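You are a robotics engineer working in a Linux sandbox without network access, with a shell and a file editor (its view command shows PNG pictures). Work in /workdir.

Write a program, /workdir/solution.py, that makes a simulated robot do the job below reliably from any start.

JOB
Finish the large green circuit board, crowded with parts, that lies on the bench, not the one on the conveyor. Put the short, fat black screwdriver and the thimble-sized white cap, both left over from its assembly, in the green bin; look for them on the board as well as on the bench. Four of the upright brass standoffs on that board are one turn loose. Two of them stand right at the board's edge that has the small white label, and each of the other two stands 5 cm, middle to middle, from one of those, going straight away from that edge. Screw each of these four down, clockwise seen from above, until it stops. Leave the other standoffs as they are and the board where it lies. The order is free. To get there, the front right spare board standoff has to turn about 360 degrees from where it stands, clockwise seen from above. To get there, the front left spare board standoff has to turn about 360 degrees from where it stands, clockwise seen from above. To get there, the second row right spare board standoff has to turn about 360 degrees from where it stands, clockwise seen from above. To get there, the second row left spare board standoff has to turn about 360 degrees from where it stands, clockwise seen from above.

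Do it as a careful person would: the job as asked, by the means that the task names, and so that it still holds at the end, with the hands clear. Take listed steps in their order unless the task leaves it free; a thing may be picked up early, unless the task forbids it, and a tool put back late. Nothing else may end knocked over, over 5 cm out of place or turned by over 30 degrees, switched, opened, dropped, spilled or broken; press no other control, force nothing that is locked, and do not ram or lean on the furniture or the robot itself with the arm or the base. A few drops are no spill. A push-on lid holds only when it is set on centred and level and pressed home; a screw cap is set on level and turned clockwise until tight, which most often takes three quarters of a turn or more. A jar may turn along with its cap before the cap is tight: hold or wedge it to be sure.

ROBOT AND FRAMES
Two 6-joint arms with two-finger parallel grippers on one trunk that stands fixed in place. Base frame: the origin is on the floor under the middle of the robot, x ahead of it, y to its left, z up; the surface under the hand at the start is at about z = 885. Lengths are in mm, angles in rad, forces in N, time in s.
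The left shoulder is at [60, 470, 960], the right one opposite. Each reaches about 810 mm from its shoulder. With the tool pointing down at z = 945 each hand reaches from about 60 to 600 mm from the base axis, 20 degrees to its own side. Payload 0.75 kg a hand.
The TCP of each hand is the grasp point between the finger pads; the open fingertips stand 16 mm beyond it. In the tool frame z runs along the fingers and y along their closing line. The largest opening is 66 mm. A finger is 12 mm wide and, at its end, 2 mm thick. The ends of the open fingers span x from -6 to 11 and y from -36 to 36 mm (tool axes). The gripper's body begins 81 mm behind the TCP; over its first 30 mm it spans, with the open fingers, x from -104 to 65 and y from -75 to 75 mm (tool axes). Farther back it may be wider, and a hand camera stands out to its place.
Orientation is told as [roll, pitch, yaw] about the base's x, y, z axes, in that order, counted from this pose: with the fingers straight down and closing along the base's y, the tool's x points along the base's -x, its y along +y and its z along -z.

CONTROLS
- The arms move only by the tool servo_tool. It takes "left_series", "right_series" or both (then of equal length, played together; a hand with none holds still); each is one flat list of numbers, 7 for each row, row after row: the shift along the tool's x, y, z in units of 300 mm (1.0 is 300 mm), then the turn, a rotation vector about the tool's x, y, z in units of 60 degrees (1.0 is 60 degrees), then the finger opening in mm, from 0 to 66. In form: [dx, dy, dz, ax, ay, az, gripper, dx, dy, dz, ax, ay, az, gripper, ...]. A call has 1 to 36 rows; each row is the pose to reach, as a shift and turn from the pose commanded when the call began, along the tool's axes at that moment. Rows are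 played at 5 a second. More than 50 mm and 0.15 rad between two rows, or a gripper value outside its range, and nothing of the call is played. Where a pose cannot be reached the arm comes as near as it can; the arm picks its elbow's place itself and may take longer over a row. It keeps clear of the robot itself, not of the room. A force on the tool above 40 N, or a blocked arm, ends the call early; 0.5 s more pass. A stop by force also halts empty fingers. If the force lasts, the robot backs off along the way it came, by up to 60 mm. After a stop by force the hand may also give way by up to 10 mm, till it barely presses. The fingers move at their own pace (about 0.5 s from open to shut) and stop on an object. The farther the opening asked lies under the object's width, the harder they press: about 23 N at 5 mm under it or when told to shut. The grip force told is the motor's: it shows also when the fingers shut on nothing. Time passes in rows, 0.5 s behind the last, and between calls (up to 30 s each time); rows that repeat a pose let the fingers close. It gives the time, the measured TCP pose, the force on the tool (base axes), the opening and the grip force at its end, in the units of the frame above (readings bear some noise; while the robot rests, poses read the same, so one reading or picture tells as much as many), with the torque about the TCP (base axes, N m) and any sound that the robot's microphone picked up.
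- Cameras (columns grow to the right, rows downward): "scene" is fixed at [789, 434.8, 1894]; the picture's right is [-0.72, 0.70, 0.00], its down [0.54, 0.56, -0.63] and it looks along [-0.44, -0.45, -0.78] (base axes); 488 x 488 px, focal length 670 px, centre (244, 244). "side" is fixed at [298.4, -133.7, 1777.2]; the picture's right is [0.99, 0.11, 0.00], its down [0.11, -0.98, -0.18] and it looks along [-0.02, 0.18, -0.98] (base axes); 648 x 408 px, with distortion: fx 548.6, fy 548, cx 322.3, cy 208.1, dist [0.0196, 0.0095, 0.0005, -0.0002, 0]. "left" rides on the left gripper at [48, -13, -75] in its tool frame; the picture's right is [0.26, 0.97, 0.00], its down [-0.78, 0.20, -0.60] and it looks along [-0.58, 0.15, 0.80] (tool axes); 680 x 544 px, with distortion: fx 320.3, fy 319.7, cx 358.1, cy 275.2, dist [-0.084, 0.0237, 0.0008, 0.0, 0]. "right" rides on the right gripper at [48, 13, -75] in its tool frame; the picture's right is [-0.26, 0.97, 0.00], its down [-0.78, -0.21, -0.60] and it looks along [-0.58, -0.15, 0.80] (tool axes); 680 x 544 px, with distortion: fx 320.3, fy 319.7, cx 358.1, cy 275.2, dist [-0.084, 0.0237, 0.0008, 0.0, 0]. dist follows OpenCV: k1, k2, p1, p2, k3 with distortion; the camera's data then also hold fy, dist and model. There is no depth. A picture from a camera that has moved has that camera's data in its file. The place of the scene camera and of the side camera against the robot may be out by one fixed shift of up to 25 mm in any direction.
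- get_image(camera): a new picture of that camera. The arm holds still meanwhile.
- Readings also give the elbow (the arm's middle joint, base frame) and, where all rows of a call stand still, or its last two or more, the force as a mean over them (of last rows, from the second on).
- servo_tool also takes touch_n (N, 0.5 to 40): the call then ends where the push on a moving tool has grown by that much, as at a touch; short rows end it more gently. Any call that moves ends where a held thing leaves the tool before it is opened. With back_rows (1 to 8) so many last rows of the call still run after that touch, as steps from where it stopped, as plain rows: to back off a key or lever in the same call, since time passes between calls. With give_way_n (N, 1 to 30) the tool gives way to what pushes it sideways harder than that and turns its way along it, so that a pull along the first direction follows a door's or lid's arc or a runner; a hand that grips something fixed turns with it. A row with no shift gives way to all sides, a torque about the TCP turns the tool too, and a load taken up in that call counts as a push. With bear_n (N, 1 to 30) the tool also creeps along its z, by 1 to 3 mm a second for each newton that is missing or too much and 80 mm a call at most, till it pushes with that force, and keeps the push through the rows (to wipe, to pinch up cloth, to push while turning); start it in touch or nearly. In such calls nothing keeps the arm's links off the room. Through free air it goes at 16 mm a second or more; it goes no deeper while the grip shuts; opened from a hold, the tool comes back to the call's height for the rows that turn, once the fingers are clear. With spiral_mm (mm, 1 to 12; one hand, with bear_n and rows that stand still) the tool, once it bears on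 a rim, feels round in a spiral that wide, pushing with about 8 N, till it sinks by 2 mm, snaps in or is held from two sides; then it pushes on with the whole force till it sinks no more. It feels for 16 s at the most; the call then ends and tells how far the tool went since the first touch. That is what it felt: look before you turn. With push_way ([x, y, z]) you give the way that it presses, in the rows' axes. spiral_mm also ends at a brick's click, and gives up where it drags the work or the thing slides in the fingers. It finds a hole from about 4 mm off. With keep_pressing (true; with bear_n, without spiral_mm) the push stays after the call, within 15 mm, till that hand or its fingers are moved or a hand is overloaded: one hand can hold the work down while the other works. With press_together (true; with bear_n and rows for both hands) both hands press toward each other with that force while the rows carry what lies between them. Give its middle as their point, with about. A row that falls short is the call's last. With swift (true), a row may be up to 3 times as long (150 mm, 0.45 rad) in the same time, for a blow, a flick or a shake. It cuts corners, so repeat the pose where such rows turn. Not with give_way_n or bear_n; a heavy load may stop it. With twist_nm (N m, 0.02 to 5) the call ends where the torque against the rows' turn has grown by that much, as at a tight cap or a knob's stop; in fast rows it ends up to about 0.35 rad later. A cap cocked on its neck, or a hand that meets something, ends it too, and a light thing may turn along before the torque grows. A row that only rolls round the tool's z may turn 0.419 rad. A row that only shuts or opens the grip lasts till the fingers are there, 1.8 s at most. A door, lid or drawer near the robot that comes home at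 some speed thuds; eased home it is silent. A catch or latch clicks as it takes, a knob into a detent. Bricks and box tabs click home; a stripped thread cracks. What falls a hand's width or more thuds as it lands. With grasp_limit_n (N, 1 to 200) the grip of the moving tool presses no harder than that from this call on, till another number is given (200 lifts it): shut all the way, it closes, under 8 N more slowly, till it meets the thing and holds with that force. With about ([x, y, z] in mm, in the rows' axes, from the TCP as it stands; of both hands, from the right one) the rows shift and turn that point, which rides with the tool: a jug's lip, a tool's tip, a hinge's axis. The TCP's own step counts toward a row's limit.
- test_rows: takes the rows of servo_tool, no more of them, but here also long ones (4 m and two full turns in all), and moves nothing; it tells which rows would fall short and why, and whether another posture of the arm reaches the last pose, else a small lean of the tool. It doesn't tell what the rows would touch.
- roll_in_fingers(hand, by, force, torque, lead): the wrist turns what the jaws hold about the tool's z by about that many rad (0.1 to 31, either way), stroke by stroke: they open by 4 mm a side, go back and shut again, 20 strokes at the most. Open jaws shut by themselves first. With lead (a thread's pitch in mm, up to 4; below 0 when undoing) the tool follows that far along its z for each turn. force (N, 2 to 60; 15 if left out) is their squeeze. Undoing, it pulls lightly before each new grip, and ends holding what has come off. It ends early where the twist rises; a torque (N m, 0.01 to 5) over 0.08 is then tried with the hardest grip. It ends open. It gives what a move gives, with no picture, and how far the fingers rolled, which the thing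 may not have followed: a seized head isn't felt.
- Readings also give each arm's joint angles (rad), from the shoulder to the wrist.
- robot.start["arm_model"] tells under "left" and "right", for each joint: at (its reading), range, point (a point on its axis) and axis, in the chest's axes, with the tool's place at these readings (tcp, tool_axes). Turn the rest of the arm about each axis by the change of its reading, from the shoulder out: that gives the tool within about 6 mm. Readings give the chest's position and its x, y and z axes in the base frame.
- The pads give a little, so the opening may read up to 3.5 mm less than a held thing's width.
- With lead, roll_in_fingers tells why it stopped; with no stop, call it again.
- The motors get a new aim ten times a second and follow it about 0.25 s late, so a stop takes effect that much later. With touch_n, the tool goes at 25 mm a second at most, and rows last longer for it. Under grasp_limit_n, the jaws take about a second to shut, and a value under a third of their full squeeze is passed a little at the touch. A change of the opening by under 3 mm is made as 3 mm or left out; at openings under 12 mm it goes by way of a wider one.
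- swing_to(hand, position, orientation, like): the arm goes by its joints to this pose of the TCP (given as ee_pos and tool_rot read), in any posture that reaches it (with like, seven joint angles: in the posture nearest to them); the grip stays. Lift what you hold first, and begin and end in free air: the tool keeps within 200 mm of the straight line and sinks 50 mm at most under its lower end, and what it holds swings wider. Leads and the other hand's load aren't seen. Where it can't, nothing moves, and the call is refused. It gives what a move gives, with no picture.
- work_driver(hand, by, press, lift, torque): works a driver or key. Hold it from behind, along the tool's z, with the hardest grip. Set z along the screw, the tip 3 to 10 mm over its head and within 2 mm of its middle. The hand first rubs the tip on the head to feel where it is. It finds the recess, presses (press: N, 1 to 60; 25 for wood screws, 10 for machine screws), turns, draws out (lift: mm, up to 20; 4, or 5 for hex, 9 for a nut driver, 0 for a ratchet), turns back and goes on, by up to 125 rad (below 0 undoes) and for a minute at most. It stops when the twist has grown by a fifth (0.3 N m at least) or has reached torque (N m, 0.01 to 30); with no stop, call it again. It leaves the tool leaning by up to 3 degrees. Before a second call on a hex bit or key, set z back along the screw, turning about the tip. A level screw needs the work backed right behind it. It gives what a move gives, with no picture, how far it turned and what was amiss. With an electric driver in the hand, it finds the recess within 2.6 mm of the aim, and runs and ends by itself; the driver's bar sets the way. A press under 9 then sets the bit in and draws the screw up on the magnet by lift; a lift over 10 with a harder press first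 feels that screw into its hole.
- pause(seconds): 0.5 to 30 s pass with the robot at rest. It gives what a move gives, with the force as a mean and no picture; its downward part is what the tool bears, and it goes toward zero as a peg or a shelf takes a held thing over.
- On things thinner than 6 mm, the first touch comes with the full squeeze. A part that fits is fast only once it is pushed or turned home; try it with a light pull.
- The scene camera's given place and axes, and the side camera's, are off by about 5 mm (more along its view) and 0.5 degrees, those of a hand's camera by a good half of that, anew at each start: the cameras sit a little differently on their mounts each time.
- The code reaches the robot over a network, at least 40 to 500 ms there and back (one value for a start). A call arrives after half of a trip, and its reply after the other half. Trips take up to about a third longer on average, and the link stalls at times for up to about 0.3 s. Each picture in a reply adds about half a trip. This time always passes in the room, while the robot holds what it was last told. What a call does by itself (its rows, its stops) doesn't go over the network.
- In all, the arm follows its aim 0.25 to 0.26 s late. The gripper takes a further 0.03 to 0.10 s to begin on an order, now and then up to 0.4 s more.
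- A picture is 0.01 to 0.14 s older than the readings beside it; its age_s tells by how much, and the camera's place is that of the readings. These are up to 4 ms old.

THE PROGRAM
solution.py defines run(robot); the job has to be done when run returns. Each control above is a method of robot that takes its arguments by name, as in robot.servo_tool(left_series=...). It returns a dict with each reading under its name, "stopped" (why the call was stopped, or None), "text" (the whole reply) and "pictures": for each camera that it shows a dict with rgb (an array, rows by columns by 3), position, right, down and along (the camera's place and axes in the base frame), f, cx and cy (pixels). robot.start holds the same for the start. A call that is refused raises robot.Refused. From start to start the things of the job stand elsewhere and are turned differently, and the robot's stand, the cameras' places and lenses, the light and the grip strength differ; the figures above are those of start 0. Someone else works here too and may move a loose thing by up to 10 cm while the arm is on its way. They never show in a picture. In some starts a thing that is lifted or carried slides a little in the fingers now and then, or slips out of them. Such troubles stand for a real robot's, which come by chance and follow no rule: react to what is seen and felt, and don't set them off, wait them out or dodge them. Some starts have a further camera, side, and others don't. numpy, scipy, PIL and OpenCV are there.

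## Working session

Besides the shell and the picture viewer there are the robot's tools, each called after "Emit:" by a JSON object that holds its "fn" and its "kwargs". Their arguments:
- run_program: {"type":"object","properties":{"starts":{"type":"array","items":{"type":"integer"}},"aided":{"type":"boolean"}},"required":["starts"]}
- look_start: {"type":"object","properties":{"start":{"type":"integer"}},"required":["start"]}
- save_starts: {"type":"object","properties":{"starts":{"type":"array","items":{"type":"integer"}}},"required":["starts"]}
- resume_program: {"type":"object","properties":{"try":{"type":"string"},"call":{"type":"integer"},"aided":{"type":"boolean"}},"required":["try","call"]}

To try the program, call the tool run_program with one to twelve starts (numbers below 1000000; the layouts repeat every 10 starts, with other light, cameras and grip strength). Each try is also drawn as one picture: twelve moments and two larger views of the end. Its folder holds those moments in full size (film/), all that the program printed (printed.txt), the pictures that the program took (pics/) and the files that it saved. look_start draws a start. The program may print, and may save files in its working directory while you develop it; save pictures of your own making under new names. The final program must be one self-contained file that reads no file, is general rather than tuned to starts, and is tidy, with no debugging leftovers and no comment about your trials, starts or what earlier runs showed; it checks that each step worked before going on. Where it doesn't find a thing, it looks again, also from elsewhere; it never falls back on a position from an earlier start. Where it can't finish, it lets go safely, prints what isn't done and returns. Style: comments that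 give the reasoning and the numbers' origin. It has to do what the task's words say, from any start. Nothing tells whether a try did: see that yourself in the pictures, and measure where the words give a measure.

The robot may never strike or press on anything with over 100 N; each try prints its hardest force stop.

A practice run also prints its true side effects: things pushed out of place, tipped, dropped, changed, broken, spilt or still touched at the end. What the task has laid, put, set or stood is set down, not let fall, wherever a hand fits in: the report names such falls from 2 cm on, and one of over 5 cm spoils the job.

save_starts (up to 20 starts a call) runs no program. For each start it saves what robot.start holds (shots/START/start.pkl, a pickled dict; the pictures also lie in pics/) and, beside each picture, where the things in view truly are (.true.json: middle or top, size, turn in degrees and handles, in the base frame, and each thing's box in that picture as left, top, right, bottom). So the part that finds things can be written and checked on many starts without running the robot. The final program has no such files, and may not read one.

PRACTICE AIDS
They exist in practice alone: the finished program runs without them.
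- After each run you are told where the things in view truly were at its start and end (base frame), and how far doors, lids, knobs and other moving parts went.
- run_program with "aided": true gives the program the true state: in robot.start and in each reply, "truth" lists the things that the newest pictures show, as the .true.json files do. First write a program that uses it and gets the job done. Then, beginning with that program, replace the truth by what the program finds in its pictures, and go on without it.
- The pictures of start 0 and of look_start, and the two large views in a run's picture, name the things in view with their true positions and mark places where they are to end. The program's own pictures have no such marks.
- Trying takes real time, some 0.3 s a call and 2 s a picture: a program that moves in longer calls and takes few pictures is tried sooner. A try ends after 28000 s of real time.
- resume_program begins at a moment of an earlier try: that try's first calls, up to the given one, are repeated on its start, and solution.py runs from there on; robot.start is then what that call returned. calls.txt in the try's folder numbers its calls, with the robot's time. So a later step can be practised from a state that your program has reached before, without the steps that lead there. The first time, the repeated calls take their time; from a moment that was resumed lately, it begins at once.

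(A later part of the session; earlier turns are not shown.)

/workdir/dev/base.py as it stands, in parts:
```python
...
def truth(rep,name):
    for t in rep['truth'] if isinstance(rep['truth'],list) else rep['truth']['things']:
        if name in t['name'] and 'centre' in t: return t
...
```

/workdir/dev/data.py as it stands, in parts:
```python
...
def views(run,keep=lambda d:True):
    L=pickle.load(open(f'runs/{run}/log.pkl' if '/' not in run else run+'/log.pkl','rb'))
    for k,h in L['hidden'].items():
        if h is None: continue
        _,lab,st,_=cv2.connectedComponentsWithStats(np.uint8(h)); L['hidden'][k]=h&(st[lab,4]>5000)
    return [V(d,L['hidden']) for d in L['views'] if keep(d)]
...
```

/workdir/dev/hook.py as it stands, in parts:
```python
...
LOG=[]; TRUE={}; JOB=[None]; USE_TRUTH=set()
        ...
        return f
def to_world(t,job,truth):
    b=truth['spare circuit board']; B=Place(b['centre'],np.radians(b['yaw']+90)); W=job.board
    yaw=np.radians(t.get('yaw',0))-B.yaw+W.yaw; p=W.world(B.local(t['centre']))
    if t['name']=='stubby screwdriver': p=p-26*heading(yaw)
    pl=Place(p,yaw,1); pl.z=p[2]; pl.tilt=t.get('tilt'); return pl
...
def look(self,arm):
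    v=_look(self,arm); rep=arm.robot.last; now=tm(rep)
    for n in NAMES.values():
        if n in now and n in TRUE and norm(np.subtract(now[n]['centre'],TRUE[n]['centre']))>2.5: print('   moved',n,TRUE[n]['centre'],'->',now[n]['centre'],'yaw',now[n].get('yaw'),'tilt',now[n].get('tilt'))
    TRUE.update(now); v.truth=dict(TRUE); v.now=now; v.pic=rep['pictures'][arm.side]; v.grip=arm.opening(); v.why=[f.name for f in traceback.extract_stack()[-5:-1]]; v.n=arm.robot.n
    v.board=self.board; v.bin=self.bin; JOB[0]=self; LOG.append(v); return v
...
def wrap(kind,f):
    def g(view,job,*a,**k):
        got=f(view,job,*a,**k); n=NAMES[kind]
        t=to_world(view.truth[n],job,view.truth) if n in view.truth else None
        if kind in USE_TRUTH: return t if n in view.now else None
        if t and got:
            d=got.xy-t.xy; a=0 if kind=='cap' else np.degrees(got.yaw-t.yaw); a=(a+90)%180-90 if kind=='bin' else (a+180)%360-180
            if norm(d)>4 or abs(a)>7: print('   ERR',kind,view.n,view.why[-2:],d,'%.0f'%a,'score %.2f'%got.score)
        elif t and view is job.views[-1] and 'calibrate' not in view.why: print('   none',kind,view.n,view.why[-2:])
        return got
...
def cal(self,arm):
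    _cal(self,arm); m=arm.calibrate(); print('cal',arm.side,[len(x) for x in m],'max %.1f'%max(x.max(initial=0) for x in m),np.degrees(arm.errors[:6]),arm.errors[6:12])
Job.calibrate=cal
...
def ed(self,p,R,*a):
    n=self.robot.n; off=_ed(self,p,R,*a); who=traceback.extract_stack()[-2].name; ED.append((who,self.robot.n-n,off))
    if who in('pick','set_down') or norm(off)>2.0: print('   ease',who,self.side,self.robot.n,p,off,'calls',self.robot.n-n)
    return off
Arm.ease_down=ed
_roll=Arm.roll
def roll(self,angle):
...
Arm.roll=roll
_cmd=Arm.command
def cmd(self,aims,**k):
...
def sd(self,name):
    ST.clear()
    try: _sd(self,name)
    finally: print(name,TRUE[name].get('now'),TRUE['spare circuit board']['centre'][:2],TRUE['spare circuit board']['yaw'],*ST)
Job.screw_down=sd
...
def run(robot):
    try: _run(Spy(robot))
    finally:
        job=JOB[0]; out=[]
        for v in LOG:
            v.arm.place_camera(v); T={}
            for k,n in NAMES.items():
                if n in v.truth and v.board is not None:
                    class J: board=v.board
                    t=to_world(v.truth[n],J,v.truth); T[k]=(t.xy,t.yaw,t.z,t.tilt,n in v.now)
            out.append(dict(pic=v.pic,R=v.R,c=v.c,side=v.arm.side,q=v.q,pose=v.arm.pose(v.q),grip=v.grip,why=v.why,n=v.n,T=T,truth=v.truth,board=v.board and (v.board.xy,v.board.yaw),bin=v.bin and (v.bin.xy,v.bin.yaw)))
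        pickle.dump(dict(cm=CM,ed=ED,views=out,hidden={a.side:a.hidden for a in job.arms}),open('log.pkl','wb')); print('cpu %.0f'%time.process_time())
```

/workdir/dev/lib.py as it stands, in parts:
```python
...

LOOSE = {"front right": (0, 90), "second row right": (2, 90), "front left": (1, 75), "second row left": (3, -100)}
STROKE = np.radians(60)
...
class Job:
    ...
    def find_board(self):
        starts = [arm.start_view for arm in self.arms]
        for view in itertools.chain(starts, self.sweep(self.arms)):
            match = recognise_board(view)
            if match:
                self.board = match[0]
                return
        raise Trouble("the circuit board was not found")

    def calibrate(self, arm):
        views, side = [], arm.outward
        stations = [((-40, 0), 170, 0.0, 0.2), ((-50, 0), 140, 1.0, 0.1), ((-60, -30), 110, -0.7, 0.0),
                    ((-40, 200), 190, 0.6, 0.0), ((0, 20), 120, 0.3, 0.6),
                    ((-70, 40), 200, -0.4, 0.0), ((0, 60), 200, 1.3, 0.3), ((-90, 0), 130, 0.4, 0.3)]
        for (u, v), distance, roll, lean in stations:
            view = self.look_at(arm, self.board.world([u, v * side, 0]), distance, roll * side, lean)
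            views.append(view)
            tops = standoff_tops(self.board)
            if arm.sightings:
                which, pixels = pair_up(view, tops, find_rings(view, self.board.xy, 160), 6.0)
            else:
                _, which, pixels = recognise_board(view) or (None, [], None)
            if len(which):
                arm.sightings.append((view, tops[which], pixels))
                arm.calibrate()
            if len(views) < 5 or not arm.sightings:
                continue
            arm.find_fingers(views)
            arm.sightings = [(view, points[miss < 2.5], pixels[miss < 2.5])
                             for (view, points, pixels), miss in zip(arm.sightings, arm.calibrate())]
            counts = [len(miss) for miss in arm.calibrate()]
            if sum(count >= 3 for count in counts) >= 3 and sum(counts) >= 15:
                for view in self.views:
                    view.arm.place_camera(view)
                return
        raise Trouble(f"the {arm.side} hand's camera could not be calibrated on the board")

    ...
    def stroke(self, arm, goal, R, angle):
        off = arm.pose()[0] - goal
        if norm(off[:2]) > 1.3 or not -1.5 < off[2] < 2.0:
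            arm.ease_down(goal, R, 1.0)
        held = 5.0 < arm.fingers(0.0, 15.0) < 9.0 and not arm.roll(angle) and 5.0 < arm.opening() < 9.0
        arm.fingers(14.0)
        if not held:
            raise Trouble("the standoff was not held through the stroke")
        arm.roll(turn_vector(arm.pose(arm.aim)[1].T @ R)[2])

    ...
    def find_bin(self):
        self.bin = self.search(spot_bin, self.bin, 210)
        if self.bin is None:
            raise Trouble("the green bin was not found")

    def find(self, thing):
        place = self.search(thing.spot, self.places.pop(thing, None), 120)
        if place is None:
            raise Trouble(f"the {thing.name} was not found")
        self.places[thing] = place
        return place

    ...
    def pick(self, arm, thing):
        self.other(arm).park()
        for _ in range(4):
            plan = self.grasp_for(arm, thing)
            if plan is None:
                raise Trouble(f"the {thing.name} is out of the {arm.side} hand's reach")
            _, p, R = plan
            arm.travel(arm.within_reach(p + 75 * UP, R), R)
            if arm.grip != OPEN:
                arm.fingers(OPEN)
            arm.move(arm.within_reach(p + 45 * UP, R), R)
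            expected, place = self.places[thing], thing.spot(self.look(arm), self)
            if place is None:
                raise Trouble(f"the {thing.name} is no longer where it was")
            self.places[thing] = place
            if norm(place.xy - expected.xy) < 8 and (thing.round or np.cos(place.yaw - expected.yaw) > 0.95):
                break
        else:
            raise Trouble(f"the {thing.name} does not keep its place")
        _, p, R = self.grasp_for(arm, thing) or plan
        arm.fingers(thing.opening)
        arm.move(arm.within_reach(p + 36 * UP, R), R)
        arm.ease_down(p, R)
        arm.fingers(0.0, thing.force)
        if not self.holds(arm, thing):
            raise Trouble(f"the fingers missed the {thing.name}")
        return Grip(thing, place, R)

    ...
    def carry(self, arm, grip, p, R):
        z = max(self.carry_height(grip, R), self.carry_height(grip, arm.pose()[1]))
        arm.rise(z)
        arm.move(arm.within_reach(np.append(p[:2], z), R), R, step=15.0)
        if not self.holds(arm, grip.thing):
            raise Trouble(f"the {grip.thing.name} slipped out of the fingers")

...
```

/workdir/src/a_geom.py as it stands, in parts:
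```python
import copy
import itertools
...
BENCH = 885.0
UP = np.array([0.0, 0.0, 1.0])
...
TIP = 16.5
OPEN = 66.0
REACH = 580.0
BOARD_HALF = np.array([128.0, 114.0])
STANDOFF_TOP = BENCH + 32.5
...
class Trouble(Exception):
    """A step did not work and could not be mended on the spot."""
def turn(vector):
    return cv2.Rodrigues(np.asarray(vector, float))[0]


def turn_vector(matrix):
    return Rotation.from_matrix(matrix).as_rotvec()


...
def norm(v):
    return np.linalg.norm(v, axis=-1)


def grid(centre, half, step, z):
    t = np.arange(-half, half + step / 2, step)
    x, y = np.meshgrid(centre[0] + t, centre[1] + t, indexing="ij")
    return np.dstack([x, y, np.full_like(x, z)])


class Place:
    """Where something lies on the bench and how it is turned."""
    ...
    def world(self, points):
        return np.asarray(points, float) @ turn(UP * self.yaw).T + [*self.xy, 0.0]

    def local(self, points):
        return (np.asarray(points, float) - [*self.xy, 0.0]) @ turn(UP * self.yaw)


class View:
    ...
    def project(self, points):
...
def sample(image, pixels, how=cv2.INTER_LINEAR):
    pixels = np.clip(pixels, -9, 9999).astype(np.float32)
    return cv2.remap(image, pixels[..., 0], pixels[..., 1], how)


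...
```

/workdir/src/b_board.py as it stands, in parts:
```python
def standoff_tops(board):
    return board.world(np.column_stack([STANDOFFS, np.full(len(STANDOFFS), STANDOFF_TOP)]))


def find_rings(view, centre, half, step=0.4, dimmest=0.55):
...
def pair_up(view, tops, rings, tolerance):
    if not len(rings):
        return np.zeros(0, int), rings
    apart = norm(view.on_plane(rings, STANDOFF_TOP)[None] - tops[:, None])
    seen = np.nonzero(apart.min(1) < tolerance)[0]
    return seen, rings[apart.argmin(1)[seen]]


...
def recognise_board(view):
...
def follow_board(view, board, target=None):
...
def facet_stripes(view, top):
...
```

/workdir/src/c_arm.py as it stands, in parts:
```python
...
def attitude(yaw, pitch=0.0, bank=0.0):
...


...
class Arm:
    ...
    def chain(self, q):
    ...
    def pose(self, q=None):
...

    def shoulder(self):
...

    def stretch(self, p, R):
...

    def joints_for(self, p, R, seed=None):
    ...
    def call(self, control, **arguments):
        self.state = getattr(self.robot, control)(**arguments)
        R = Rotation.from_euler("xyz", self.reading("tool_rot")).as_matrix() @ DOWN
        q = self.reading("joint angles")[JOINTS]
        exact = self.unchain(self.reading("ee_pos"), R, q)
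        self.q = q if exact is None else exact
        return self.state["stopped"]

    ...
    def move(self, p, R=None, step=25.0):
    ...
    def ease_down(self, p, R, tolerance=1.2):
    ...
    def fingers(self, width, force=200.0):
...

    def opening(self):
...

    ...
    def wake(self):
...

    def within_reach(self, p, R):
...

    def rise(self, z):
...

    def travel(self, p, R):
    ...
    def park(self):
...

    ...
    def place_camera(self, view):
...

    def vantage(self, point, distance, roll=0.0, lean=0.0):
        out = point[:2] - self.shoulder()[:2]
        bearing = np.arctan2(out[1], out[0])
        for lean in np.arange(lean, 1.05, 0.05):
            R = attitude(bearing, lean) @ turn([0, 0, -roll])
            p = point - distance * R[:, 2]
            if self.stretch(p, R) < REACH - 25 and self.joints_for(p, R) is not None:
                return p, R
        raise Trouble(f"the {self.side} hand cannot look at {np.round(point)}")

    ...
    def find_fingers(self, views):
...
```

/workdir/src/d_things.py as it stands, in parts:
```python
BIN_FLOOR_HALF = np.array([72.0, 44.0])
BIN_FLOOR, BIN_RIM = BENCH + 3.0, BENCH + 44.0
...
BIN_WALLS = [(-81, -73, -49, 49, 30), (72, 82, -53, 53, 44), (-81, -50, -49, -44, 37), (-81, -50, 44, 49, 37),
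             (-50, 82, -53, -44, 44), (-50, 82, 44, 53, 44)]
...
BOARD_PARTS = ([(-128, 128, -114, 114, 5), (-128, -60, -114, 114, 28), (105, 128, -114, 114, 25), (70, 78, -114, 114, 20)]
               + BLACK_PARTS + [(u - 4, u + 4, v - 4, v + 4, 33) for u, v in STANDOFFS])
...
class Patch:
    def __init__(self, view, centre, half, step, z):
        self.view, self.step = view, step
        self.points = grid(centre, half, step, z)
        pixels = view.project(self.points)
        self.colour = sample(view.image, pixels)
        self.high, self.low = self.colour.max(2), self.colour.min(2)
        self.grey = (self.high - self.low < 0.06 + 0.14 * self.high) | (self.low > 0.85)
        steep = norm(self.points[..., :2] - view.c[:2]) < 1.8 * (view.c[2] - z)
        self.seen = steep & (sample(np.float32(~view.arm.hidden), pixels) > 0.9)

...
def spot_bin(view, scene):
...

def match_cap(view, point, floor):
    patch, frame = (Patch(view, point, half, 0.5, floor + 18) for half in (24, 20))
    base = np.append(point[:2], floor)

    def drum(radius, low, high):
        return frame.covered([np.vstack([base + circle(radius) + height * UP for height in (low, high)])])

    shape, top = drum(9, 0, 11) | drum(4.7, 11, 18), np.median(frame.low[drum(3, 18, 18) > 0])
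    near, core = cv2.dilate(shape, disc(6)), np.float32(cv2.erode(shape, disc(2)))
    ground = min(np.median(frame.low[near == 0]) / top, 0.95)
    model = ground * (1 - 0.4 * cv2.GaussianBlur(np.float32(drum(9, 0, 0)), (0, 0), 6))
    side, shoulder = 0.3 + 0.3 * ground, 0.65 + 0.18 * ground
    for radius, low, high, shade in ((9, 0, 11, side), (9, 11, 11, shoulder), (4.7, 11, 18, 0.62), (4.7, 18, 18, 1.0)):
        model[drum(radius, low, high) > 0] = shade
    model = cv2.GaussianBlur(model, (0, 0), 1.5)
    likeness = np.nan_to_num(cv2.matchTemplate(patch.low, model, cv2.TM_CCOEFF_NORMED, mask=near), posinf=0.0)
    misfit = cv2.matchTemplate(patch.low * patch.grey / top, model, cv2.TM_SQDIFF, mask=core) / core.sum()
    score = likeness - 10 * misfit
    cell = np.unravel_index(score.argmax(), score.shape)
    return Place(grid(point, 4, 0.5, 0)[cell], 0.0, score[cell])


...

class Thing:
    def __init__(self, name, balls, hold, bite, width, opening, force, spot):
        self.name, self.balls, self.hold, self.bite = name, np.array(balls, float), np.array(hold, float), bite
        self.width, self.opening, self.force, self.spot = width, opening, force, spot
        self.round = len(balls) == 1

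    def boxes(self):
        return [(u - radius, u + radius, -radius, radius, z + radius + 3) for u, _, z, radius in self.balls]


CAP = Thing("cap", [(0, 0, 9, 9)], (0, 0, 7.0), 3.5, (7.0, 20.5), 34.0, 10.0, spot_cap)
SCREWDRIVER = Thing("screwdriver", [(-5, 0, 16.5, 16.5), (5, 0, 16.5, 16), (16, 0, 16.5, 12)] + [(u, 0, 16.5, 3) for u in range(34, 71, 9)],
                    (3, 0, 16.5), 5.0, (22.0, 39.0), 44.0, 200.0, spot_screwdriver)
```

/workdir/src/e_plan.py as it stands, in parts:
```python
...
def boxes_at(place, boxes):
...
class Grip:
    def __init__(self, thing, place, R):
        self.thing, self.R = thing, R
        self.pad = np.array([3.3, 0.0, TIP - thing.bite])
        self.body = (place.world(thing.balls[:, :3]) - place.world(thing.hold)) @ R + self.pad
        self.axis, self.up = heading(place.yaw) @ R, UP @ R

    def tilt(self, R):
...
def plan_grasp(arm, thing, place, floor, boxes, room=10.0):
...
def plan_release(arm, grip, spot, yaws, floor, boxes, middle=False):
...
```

```bash
cd /workdir; python - <<'E'
s=open('src/d_things.py').read()
s=s.replace(" | (self.low > 0.85)\n"," | (self.low > 0.85)\n        self.white = np.where(self.grey, self.high, self.low)\n")
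a=s.index("def match_cap"); b=s.index("class Thing")
s=s[:a]+s[a:b].replace("frame.low","frame.white").replace("patch.low","patch.white")+s[b:]
open('src/d_things.py','w').write(s)

s=open('src/e_plan.py').read()
s=s.replace("""    def __init__(self, thing, place, R):
        self.thing, self.R = thing, R
        self.pad = np.array([3.3, 0.0, TIP - thing.bite])
""","""    def __init__(self, thing, place, floor, p, R):
        self.thing, self.source = thing, (p, R)
        self.pad = (place.world(thing.hold) + floor * UP - p) @ R * [1, 0, 1]
""")
open('src/e_plan.py','w').write(s)

s=open('src/c_arm.py').read()
s=s.replace("""        self.state = getattr(self.robot, control)(**arguments)
""","""        try:
            self.state = getattr(self.robot, control)(**arguments)
        except self.robot.Refused as refusal:
            raise Trouble(f"the robot refused a move of the {self.side} arm: {refusal}") from refusal
""")
s=s.replace("def vantage(self, point, distance, roll=0.0, lean=0.0):","def vantage(self, point, distance, roll, lean, back):")
s=s.replace("p = point - distance * R[:, 2]","p = point - R @ [-back, 0, distance]")
open('src/c_arm.py','w').write(s)
E
cat > src/f_job.py <<'E'


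LOOSE = {"front right": (0, 90), "second row right": (2, 90), "front left": (1, 75), "second row left": (3, -100)}
STROKE = np.radians(60)
HOLD = np.array([1.2, 0.0, 11.0])
CARRY = BIN_RIM + 12.0


class Job:
    def __init__(self, robot):
        self.left, self.right = self.arms = Arm(robot, "left"), Arm(robot, "right")
        self.board = self.bin = None
        self.places, self.views, self.strokes = {}, [], dict.fromkeys(LOOSE, 0)
        self.retry, self.undone = 0, []

    # ---- looking

    def nearest(self, point):
        return min(self.arms, key=lambda arm: norm(point[:2] - arm.shoulder()[:2]))

    def other(self, arm):
        return self.left if arm is self.right else self.right

    def look(self, arm):
        return arm.look()

    def look_at(self, arm, point, distance, roll=0.0, lean=0.0, back=0.0):
        self.other(arm).park()
        roll += 0.25 * self.retry * (-1) ** self.retry
        arm.travel(*arm.vantage(np.append(point[:2], BENCH + 20), distance, roll, lean, back))
        if arm.grip != OPEN:
            arm.fingers(OPEN)
        self.views.append(self.look(arm))
        return self.views[-1]

    def sweep(self, arms):
        for roll, distance in ((0.0, 230), (0.9, 170)):
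            for arm in arms:
                for x, y in ((330, 220), (330, 60), (470, 80), (470, 250), (360, 400)):
                    yield self.look_at(arm, np.array([x, y * arm.outward]), distance, roll * arm.outward)

    def find_board(self):
        starts = [arm.start_view for arm in self.arms if self.board is None]
        for view in itertools.chain(starts, self.sweep(self.arms)):
            match = recognise_board(view)
            if match:
                self.board = match[0]
                return
        raise Trouble("the circuit board was not found")

    def calibrate(self, arm):
        views, side, arm.sightings = [], arm.outward, []
        stations = [((-40, 0), 170, 0.0, 0.2), ((-50, 0), 140, 1.0, 0.1), ((-60, -30), 110, -0.7, 0.0),
                    ((-40, 200), 190, 0.6, 0.0), ((0, 20), 120, 0.3, 0.6),
                    ((-70, 40), 200, -0.4, 0.0), ((0, 60), 200, 1.3, 0.3), ((-90, 0), 130, 0.4, 0.3)]
        for (u, v), distance, roll, lean in stations:
            view = self.look_at(arm, self.board.world([u, v * side, 0]), distance, roll * side, lean)
            views.append(view)
            tops = standoff_tops(self.board)
            if arm.sightings:
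                which, pixels = pair_up(view, tops, find_rings(view, self.board.xy, 160), 6.0)
            else:
                _, which, pixels = recognise_board(view) or (None, [], None)
            if len(which):
                arm.sightings.append((view, tops[which], pixels))
                arm.calibrate()
            if len(views) < 5 or not arm.sightings:
                continue
            arm.find_fingers(views)
            arm.sightings = [(view, points[miss < 2.5], pixels[miss < 2.5])
                             for (view, points, pixels), miss in zip(arm.sightings, arm.calibrate())]
            counts = [len(miss) for miss in arm.calibrate()]
            if sum(count >= 3 for count in counts) >= 3 and sum(counts) >= 15:
                for view in self.views:
                    view.arm.place_camera(view)
                return
        raise Trouble(f"the {arm.side} hand's camera could not be calibrated on the board")

    def survey(self):
        for arm in self.arms:
            arm.wake()
        self.find_board()
        for arm in self.arms:
            self.calibrate(arm)

    # ---- standoffs

    def sight_standoff(self, arm, index):
        view = self.look(arm)
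        self.board, top = follow_board(view, self.board, index) or (self.board, None)
        return view, top

    def straddle(self, arm, index, yaw):
        top = standoff_tops(self.board)[index]
        out = top - arm.shoulder()
        R = attitude(self.board.yaw + yaw)
        while arm.stretch(top - R @ HOLD, R) > REACH - 12 and R[2, 2] < -0.9:
            R = turn(0.01 * np.cross(out, UP) / norm(out[:2])) @ R
        for _ in range(60):
            if arm.joints_for(top, R) is None:
                R = R @ turn([0, 0, 0.05])
        arm.travel(top - 45 * R[:, 2], R)
        arm.fingers(14.0)
        arm.ease_down(top - 27 * R[:, 2], R)
        _, top = self.sight_standoff(arm, index)
        if top is None:
            arm.rise(BENCH + 90)
            self.survey()
            raise Trouble("the standoff was not where it should be")
        arm.ease_down(top - R @ HOLD, R)
        _, closer = self.sight_standoff(arm, index)
        return (top if closer is None else closer) - R @ HOLD, R

    def stroke(self, arm, goal, R, angle):
        off = arm.pose()[0] - goal
        if norm(off[:2]) > 1.3 or not -1.5 < off[2] < 2.0:
            arm.ease_down(goal, R, 1.0)
        held = 5.0 < arm.fingers(0.0, 15.0) < 9.0 and not arm.roll(angle) and 5.0 < arm.opening() < 9.0
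        arm.fingers(14.0)
        if not held:
            raise Trouble("the standoff was not held through the stroke")
        arm.roll(turn_vector(arm.pose(arm.aim)[1].T @ R)[2])

    def screw_down(self, name):
        def stripes():
            view, top = self.sight_standoff(arm, index)
            return facet_stripes(view, goal + R @ HOLD if top is None else top)

        index, yaw = LOOSE[name]
        arm = self.nearest(standoff_tops(self.board)[index])
        self.other(arm).park()
        goal, R = self.straddle(arm, index, np.radians(yaw) + STROKE / 2)
        while self.strokes[name] < 7:
            self.stroke(arm, goal, R, STROKE)
            self.strokes[name] += 1
        after = stripes()
        for _ in range(5):
            self.stroke(arm, goal, R, STROKE / 2)
            before, after = after, stripes()
            if stripes_alike(before, after) > 0.87:
                break
        else:
            self.undone.append(f"the {name} standoff was turned well past one turn, but its stop could not be seen")
        arm.rise(STANDOFF_TOP + 45)

    # ---- loose things

    def floor(self, point):
        point = np.append(point[:2], 0)
        if self.in_bin(point):
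            return BIN_FLOOR
        return BENCH + (2.0 if np.all(np.abs(self.board.local(point)[:2]) < BOARD_HALF) else 0.0)

    def reachable(self, points):
        return np.min([norm(points[..., :2] - arm.shoulder()[:2]) for arm in self.arms], 0) < 740

    def in_bin(self, points):
        return self.bin is not None and bool(np.all(np.abs(self.bin.local(points)[..., :2]) < BIN_FLOOR_HALF + 3))

    def obstacles(self, but):
        boxes = boxes_at(self.board, BOARD_PARTS) + boxes_at(self.bin, BIN_WALLS)
        for thing, place in self.places.items():
            if thing is not but:
                boxes += boxes_at(place, thing.boxes())
        return boxes

    def search(self, spot, last, distance, sure):
        def look(xy, distance, roll=0.0):
            arm = self.nearest(xy)
            return spot(self.look_at(arm, xy, distance, roll * arm.outward, back=0.35 * (distance - 100)), self)

        def leads():
            if last is not None:
                yield last
                yield look(last.xy, 230, 0.5)
            seen = [found for found in (spot(view, self) for view in self.views[-16:]) if found]
            yield from sorted(seen, key=lambda found: -found.score)
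            for view in self.sweep(self.arms[::-1]):
                yield spot(view, self)

        tried = []
        for lead in leads():
            while lead:
                visits = sum(norm(lead.xy - xy) < 25 for xy in tried)
                if visits > 1:
                    break
                tried.append(lead.xy)
                lead = look(lead.xy, distance, 0.8 * visits)
                if lead and lead.score > sure and norm(lead.xy - tried[-1]) < 40:
                    return lead
        return None

    def find_bin(self):
        found = self.search(spot_bin, self.bin, 210, 0.45)
        if found is None:
            raise Trouble("the green bin was not found")
        self.bin = found

    def find(self, thing):
        place = self.search(thing.spot, self.places.get(thing), 120, 0.42)
        if place is None:
            raise Trouble(f"the {thing.name} was not found")
        self.places[thing] = place
        return place

    def grasp_for(self, arm, thing):
        place = self.places[thing]
        return plan_grasp(arm, thing, place, self.floor(place.xy), self.obstacles(thing))

    def holds(self, arm, thing):
        return thing.width[0] < arm.opening() < thing.width[1]

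    def pick(self, arm, thing):
        self.other(arm).park()
        for _ in range(4):
            plan = self.grasp_for(arm, thing)
            if plan is None:
                raise Trouble(f"the {thing.name} is out of the {arm.side} hand's reach")
            _, p, R = plan
            arm.travel(arm.within_reach(p + 75 * UP, R), R)
            if arm.grip != OPEN:
                arm.fingers(OPEN)
            arm.move(arm.within_reach(p + 55 * UP, R), R)
            expected, place = self.places[thing], thing.spot(self.look(arm), self)
            if place is None:
                raise Trouble(f"the {thing.name} is no longer where it was")
            self.places[thing] = place
            if norm(place.xy - expected.xy) < 8 and (thing.round or np.cos(place.yaw - expected.yaw) > 0.95):
                break
        else:
            raise Trouble(f"the {thing.name} does not keep its place")
        _, p, R = self.grasp_for(arm, thing) or plan
        arm.fingers(thing.opening)
        arm.move(arm.within_reach(p + 36 * UP, R), R)
        arm.ease_down(p, R)
        arm.fingers(0.0, thing.force)
        if not self.holds(arm, thing):
            raise Trouble(f"the fingers missed the {thing.name}")
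        return Grip(thing, place, self.floor(place.xy), *arm.pose())

    def carry(self, arm, grip, p, R):
        z = CARRY - min(-TIP, *((grip.body @ way[2] - grip.thing.balls[:, 3]).min() for way in (R, arm.pose()[1])))
        arm.rise(z)
        arm.move(arm.within_reach(np.append(p[:2], z), R), R, step=15.0)
        if not self.holds(arm, grip.thing):
            raise Trouble(f"the {grip.thing.name} slipped out of the fingers")

    def set_down(self, arm, grip, p, R):
        axis = R @ grip.axis
        self.places[grip.thing] = Place(p + R @ grip.pad, np.arctan2(axis[1], axis[0]))
        arm.ease_down(p, R, 2.0)
        arm.fingers(min(arm.opening() + 10, OPEN))
        arm.rise(BIN_RIM + 35)

    def bin_spot(self, arm, grip):
        thing, boxes, plans = grip.thing, self.obstacles(grip.thing), []
        for u, v in itertools.product((-50, -25, 25, 50), (-20, 0, 20)) if thing.round else ((-12, 0), (12, 0)):
            yaws = self.bin.yaw + np.arange(0, 2 * np.pi, np.pi / 6 if thing.round else np.pi)
            plans.append(plan_release(arm, grip, self.bin.world([u, v, 0]), yaws, BIN_FLOOR, boxes, middle=True))
        return min(filter(None, plans), key=lambda plan: plan[0], default=None)

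    def free_bench(self, points):
        free = np.zeros(points.shape[:2], bool)
        for view in self.views:
            colour = sample(view.image, view.project(points))
            free |= (colour.min(2) > 0.6) & (colour.min(2) > 0.82 * colour.max(2))
        return free

    def relay_spot(self, giver, taker, grip):
        thing, boxes = grip.thing, self.obstacles(grip.thing)
        step, points = 4.0, grid([400, 0], 300, 4.0, BENCH)
        room = step * cv2.distanceTransform(self.free_bench(points).astype(np.uint8), cv2.DIST_L2, 3)
        options = []
        for spot in points[::3, ::3][room[::3, ::3] > 28]:
            far = [norm((spot - arm.shoulder())[:2]) for arm in (giver, taker)]
            if far[0] < 705 and far[1] < 650:
                options.append((max(far[0] - 540, 0) + max(far[1] - 540, 0), spot))
        best = None
        for _, spot in sorted(options, key=lambda option: option[0])[:80]:
            out = spot - giver.shoulder()
            for yaw in np.arctan2(out[1], out[0]) + np.radians([0, -25, 25, -50, 50]):
                plan = plan_release(giver, grip, spot, [yaw], BENCH, boxes)
                if plan is None or (best and plan[0] >= best[0]):
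                    continue
                cost, p, R = plan
                axis = R @ grip.axis
                place = Place(spot, np.arctan2(axis[1], axis[0]))
                cells = np.round((place.world(thing.balls[:, :3])[:, :2] - points[0, 0, :2]) / step).astype(int)
                margin = (room[tuple(np.clip(cells, 0, len(room) - 1).T)] - thing.balls[:, 3]).min()
                take = plan_grasp(taker, thing, place, BENCH, boxes, 25.0) if margin > 8 else None
                if take:
                    cost += take[0] + 0.02 * max(25 - margin, 0)
                    if best is None or cost < best[0]:
                        best = cost, p, R
        return best

    def bring(self, arm, taker, grip):
        plan = self.bin_spot(arm, grip) if arm is taker else None
        to_bin = plan is not None
        plan = plan or self.relay_spot(arm, taker, grip)
        if plan is None:
            raise Trouble(f"there is no room to set the {grip.thing.name} down")
        self.carry(arm, grip, *plan[1:])
        if to_bin:
            seen = spot_bin(self.look(arm), self)
            if seen is None or norm(seen.xy - self.bin.xy) > 9:
                raise Trouble("the bin is no longer where it was")
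        self.set_down(arm, grip, *plan[1:])

    def stow(self, thing):
        for trips in itertools.count():
            self.find_bin()
            if self.in_bin(self.find(thing).world(thing.balls[:, :3])):
                return
            if trips == 3:
                raise Trouble(f"the {thing.name} does not come to lie in the bin")
            taker = self.nearest(self.bin.xy)
            arm = taker if self.grasp_for(taker, thing) else self.other(taker)
            grip = self.pick(arm, thing)
            try:
                self.bring(arm, taker, grip)
            except Trouble:
                if arm.grip == 0 and self.holds(arm, thing):
                    self.carry(arm, grip, *grip.source)
                    self.set_down(arm, grip, *grip.source)
                raise

    def let_go(self):
        for arm in self.arms:
            if arm.grip == 0:
                arm.fingers(min(arm.opening() + 10, OPEN))
            arm.rise(BIN_RIM + 35)

    def withdraw(self):
        for arm in self.arms:
            arm.park()

    def attempt(self, task, step, *arguments, tries=5):
        for self.retry in range(tries):
            try:
                if self.retry:
                    self.let_go()
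                step(*arguments)
                return True
            except Trouble as trouble:
                reason = trouble
                self.noted(trouble)
        if task:
            self.undone.append(f"could not {task}: {reason}")
        with contextlib.suppress(Trouble):
            self.let_go()
        return False

    def noted(self, trouble):
        print('   TROUBLE', trouble)


def run(robot):
    job = Job(robot)
    if job.attempt("begin the job", job.survey):
        for name in LOOSE:
            job.attempt(f"screw down the {name} standoff", job.screw_down, name)
        job.attempt(None, job.find, CAP, tries=1)
        for thing in (SCREWDRIVER, CAP):
            job.attempt(f"put the {thing.name} in the bin", job.stow, thing)
    job.attempt("take the hands clear", job.withdraw)
    print("\n".join(job.undone) or "All four standoffs are tight; the screwdriver and the cap are in the bin.")
E
sed -i 's/^import copy$/import contextlib\nimport copy/' src/a_geom.py
python - <<'E'
s=open('/workdir/dev/hook.py').read()
s=s.replace("a=(a+90)%180-90 if kind=='bin' else (a+180)%360-180","a=(a+180)%360-180")
s=s.replace("if norm(d)>4 or abs(a)>7: print","if (norm(d)>6 or abs(a)>10) and view is LOG[-1] and got.score>.4: print")
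s=s.replace("elif t and view is job.views[-1] and 'calibrate' not in view.why","elif view is LOG[-1] and not got and 'calibrate' not in view.why")
s=s.replace("def to_world(t,job,truth):\n","def to_world(t,job,truth):\n    if 'spare circuit board' not in truth: return None\n")
s=s.replace("t=to_world(v.truth[n],J,v.truth); T[k]","t=to_world(v.truth[n],J,v.truth)\n                    if t: T[k]")
a=s.index("_roll=Arm.roll"); b=s.index("_cmd=Arm.command")
s=s[:a]+"""_sa=stripes_alike
def stripes_alike(a,b):
    r=_sa(a,b); ST.append('%.2f'%r); return r
_bs=Job.bin_spot
def bs(self,arm,grip):
    r=_bs(self,arm,grip); print('   bin_spot',r and ('%.2f'%r[0],self.bin.local(r[1])[:2],'pitch %.0f tilt %.0f'%(np.degrees(np.arccos(-r[2][2,2])),np.degrees(grip.tilt(r[2]))))); return r
Job.bin_spot=bs
_rs=Job.relay_spot
def rs(self,*a):
    r=_rs(self,*a); print('   relay',r and ('%.2f'%r[0],r[1])); return r
Job.relay_spot=rs
"""+s[b:]
s=s.replace("    finally: print(name,TRUE[name].get('now'),TRUE['spare circuit board']['centre'][:2],TRUE['spare circuit board']['yaw'],*ST)","    finally: print(name,TRUE.get(name,{}).get('now'),*ST,end='; ')")
s=s.replace("print('   ease',who,self.side,self.robot.n,p,off,'calls',self.robot.n-n)","print('   ease',who,self.side,self.robot.n,off,'pitch %.0f'%np.degrees(np.arccos(-R[2,2])))")
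s=s.replace("""m=arm.calibrate(); print('cal',arm.side,[len(x) for x in m],'max %.1f'%max(x.max(initial=0) for x in m),np.degrees(arm.errors[:6]),arm.errors[6:12])""","""m=arm.calibrate(); print('cal',[len(x) for x in m],arm.errors[6:9],end='; ')""")
s=s.replace("print('   moved',n,TRUE[n]['centre'],'->',now[n]['centre'],'yaw',now[n].get('yaw'),'tilt',now[n].get('tilt'))","print('   moved',n[-6:],np.int32(now[n]['centre']),'by %.0f'%norm(np.subtract(now[n]['centre'],TRUE[n]['centre'])),'tilt',now[n].get('tilt'))")
open('/workdir/dev/hook.py','w').write(s)
E
./mk.sh dev; python dev/ev.py cap | cut -c1-400
```

```text
1218 solution.py
time 0.2549462062336449 0.39015454000000016
calib good 35 of vis 41 score [0.74 0.86 0.9 ] d [0.44 1.36 2.65] a [0. 0. 0.]
searc good 67 of vis 73 score [0.63 0.79 0.87] d [1.55 3.4  4.32] a [0. 0. 0.]
stow good 12 of vis 16 score [0.72 0.78 0.81] d [1.8  3.63 3.67] a [0. 0. 0.]
sweep good 1 of vis 1 score [0.91 0.91 0.91] d [5.22 5.22 5.22] a [0. 0. 0.]
bad 0
missed [('0', 349, 'searc', 322), ('0', 352, 'stow', 304), ('1', 6, 'calib', 307), ('1', 12, 'calib', 328), ('1', 375, 'stow', 437), ('2', 17, 'calib', 325), ('2', 315, 'searc', 313), ('3', 23, 'calib', 248), ('4', 8, 'calib', 283), ('4', 12, 'calib', 335), ('4', 380, 'stow', 369), ('4', 435, 'searc', 219), ('5', 371, 'stow', 301), ('6', 302, 'searc', 288), ('6', 304, 'searc', 197), ('8', 324, 'se
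```

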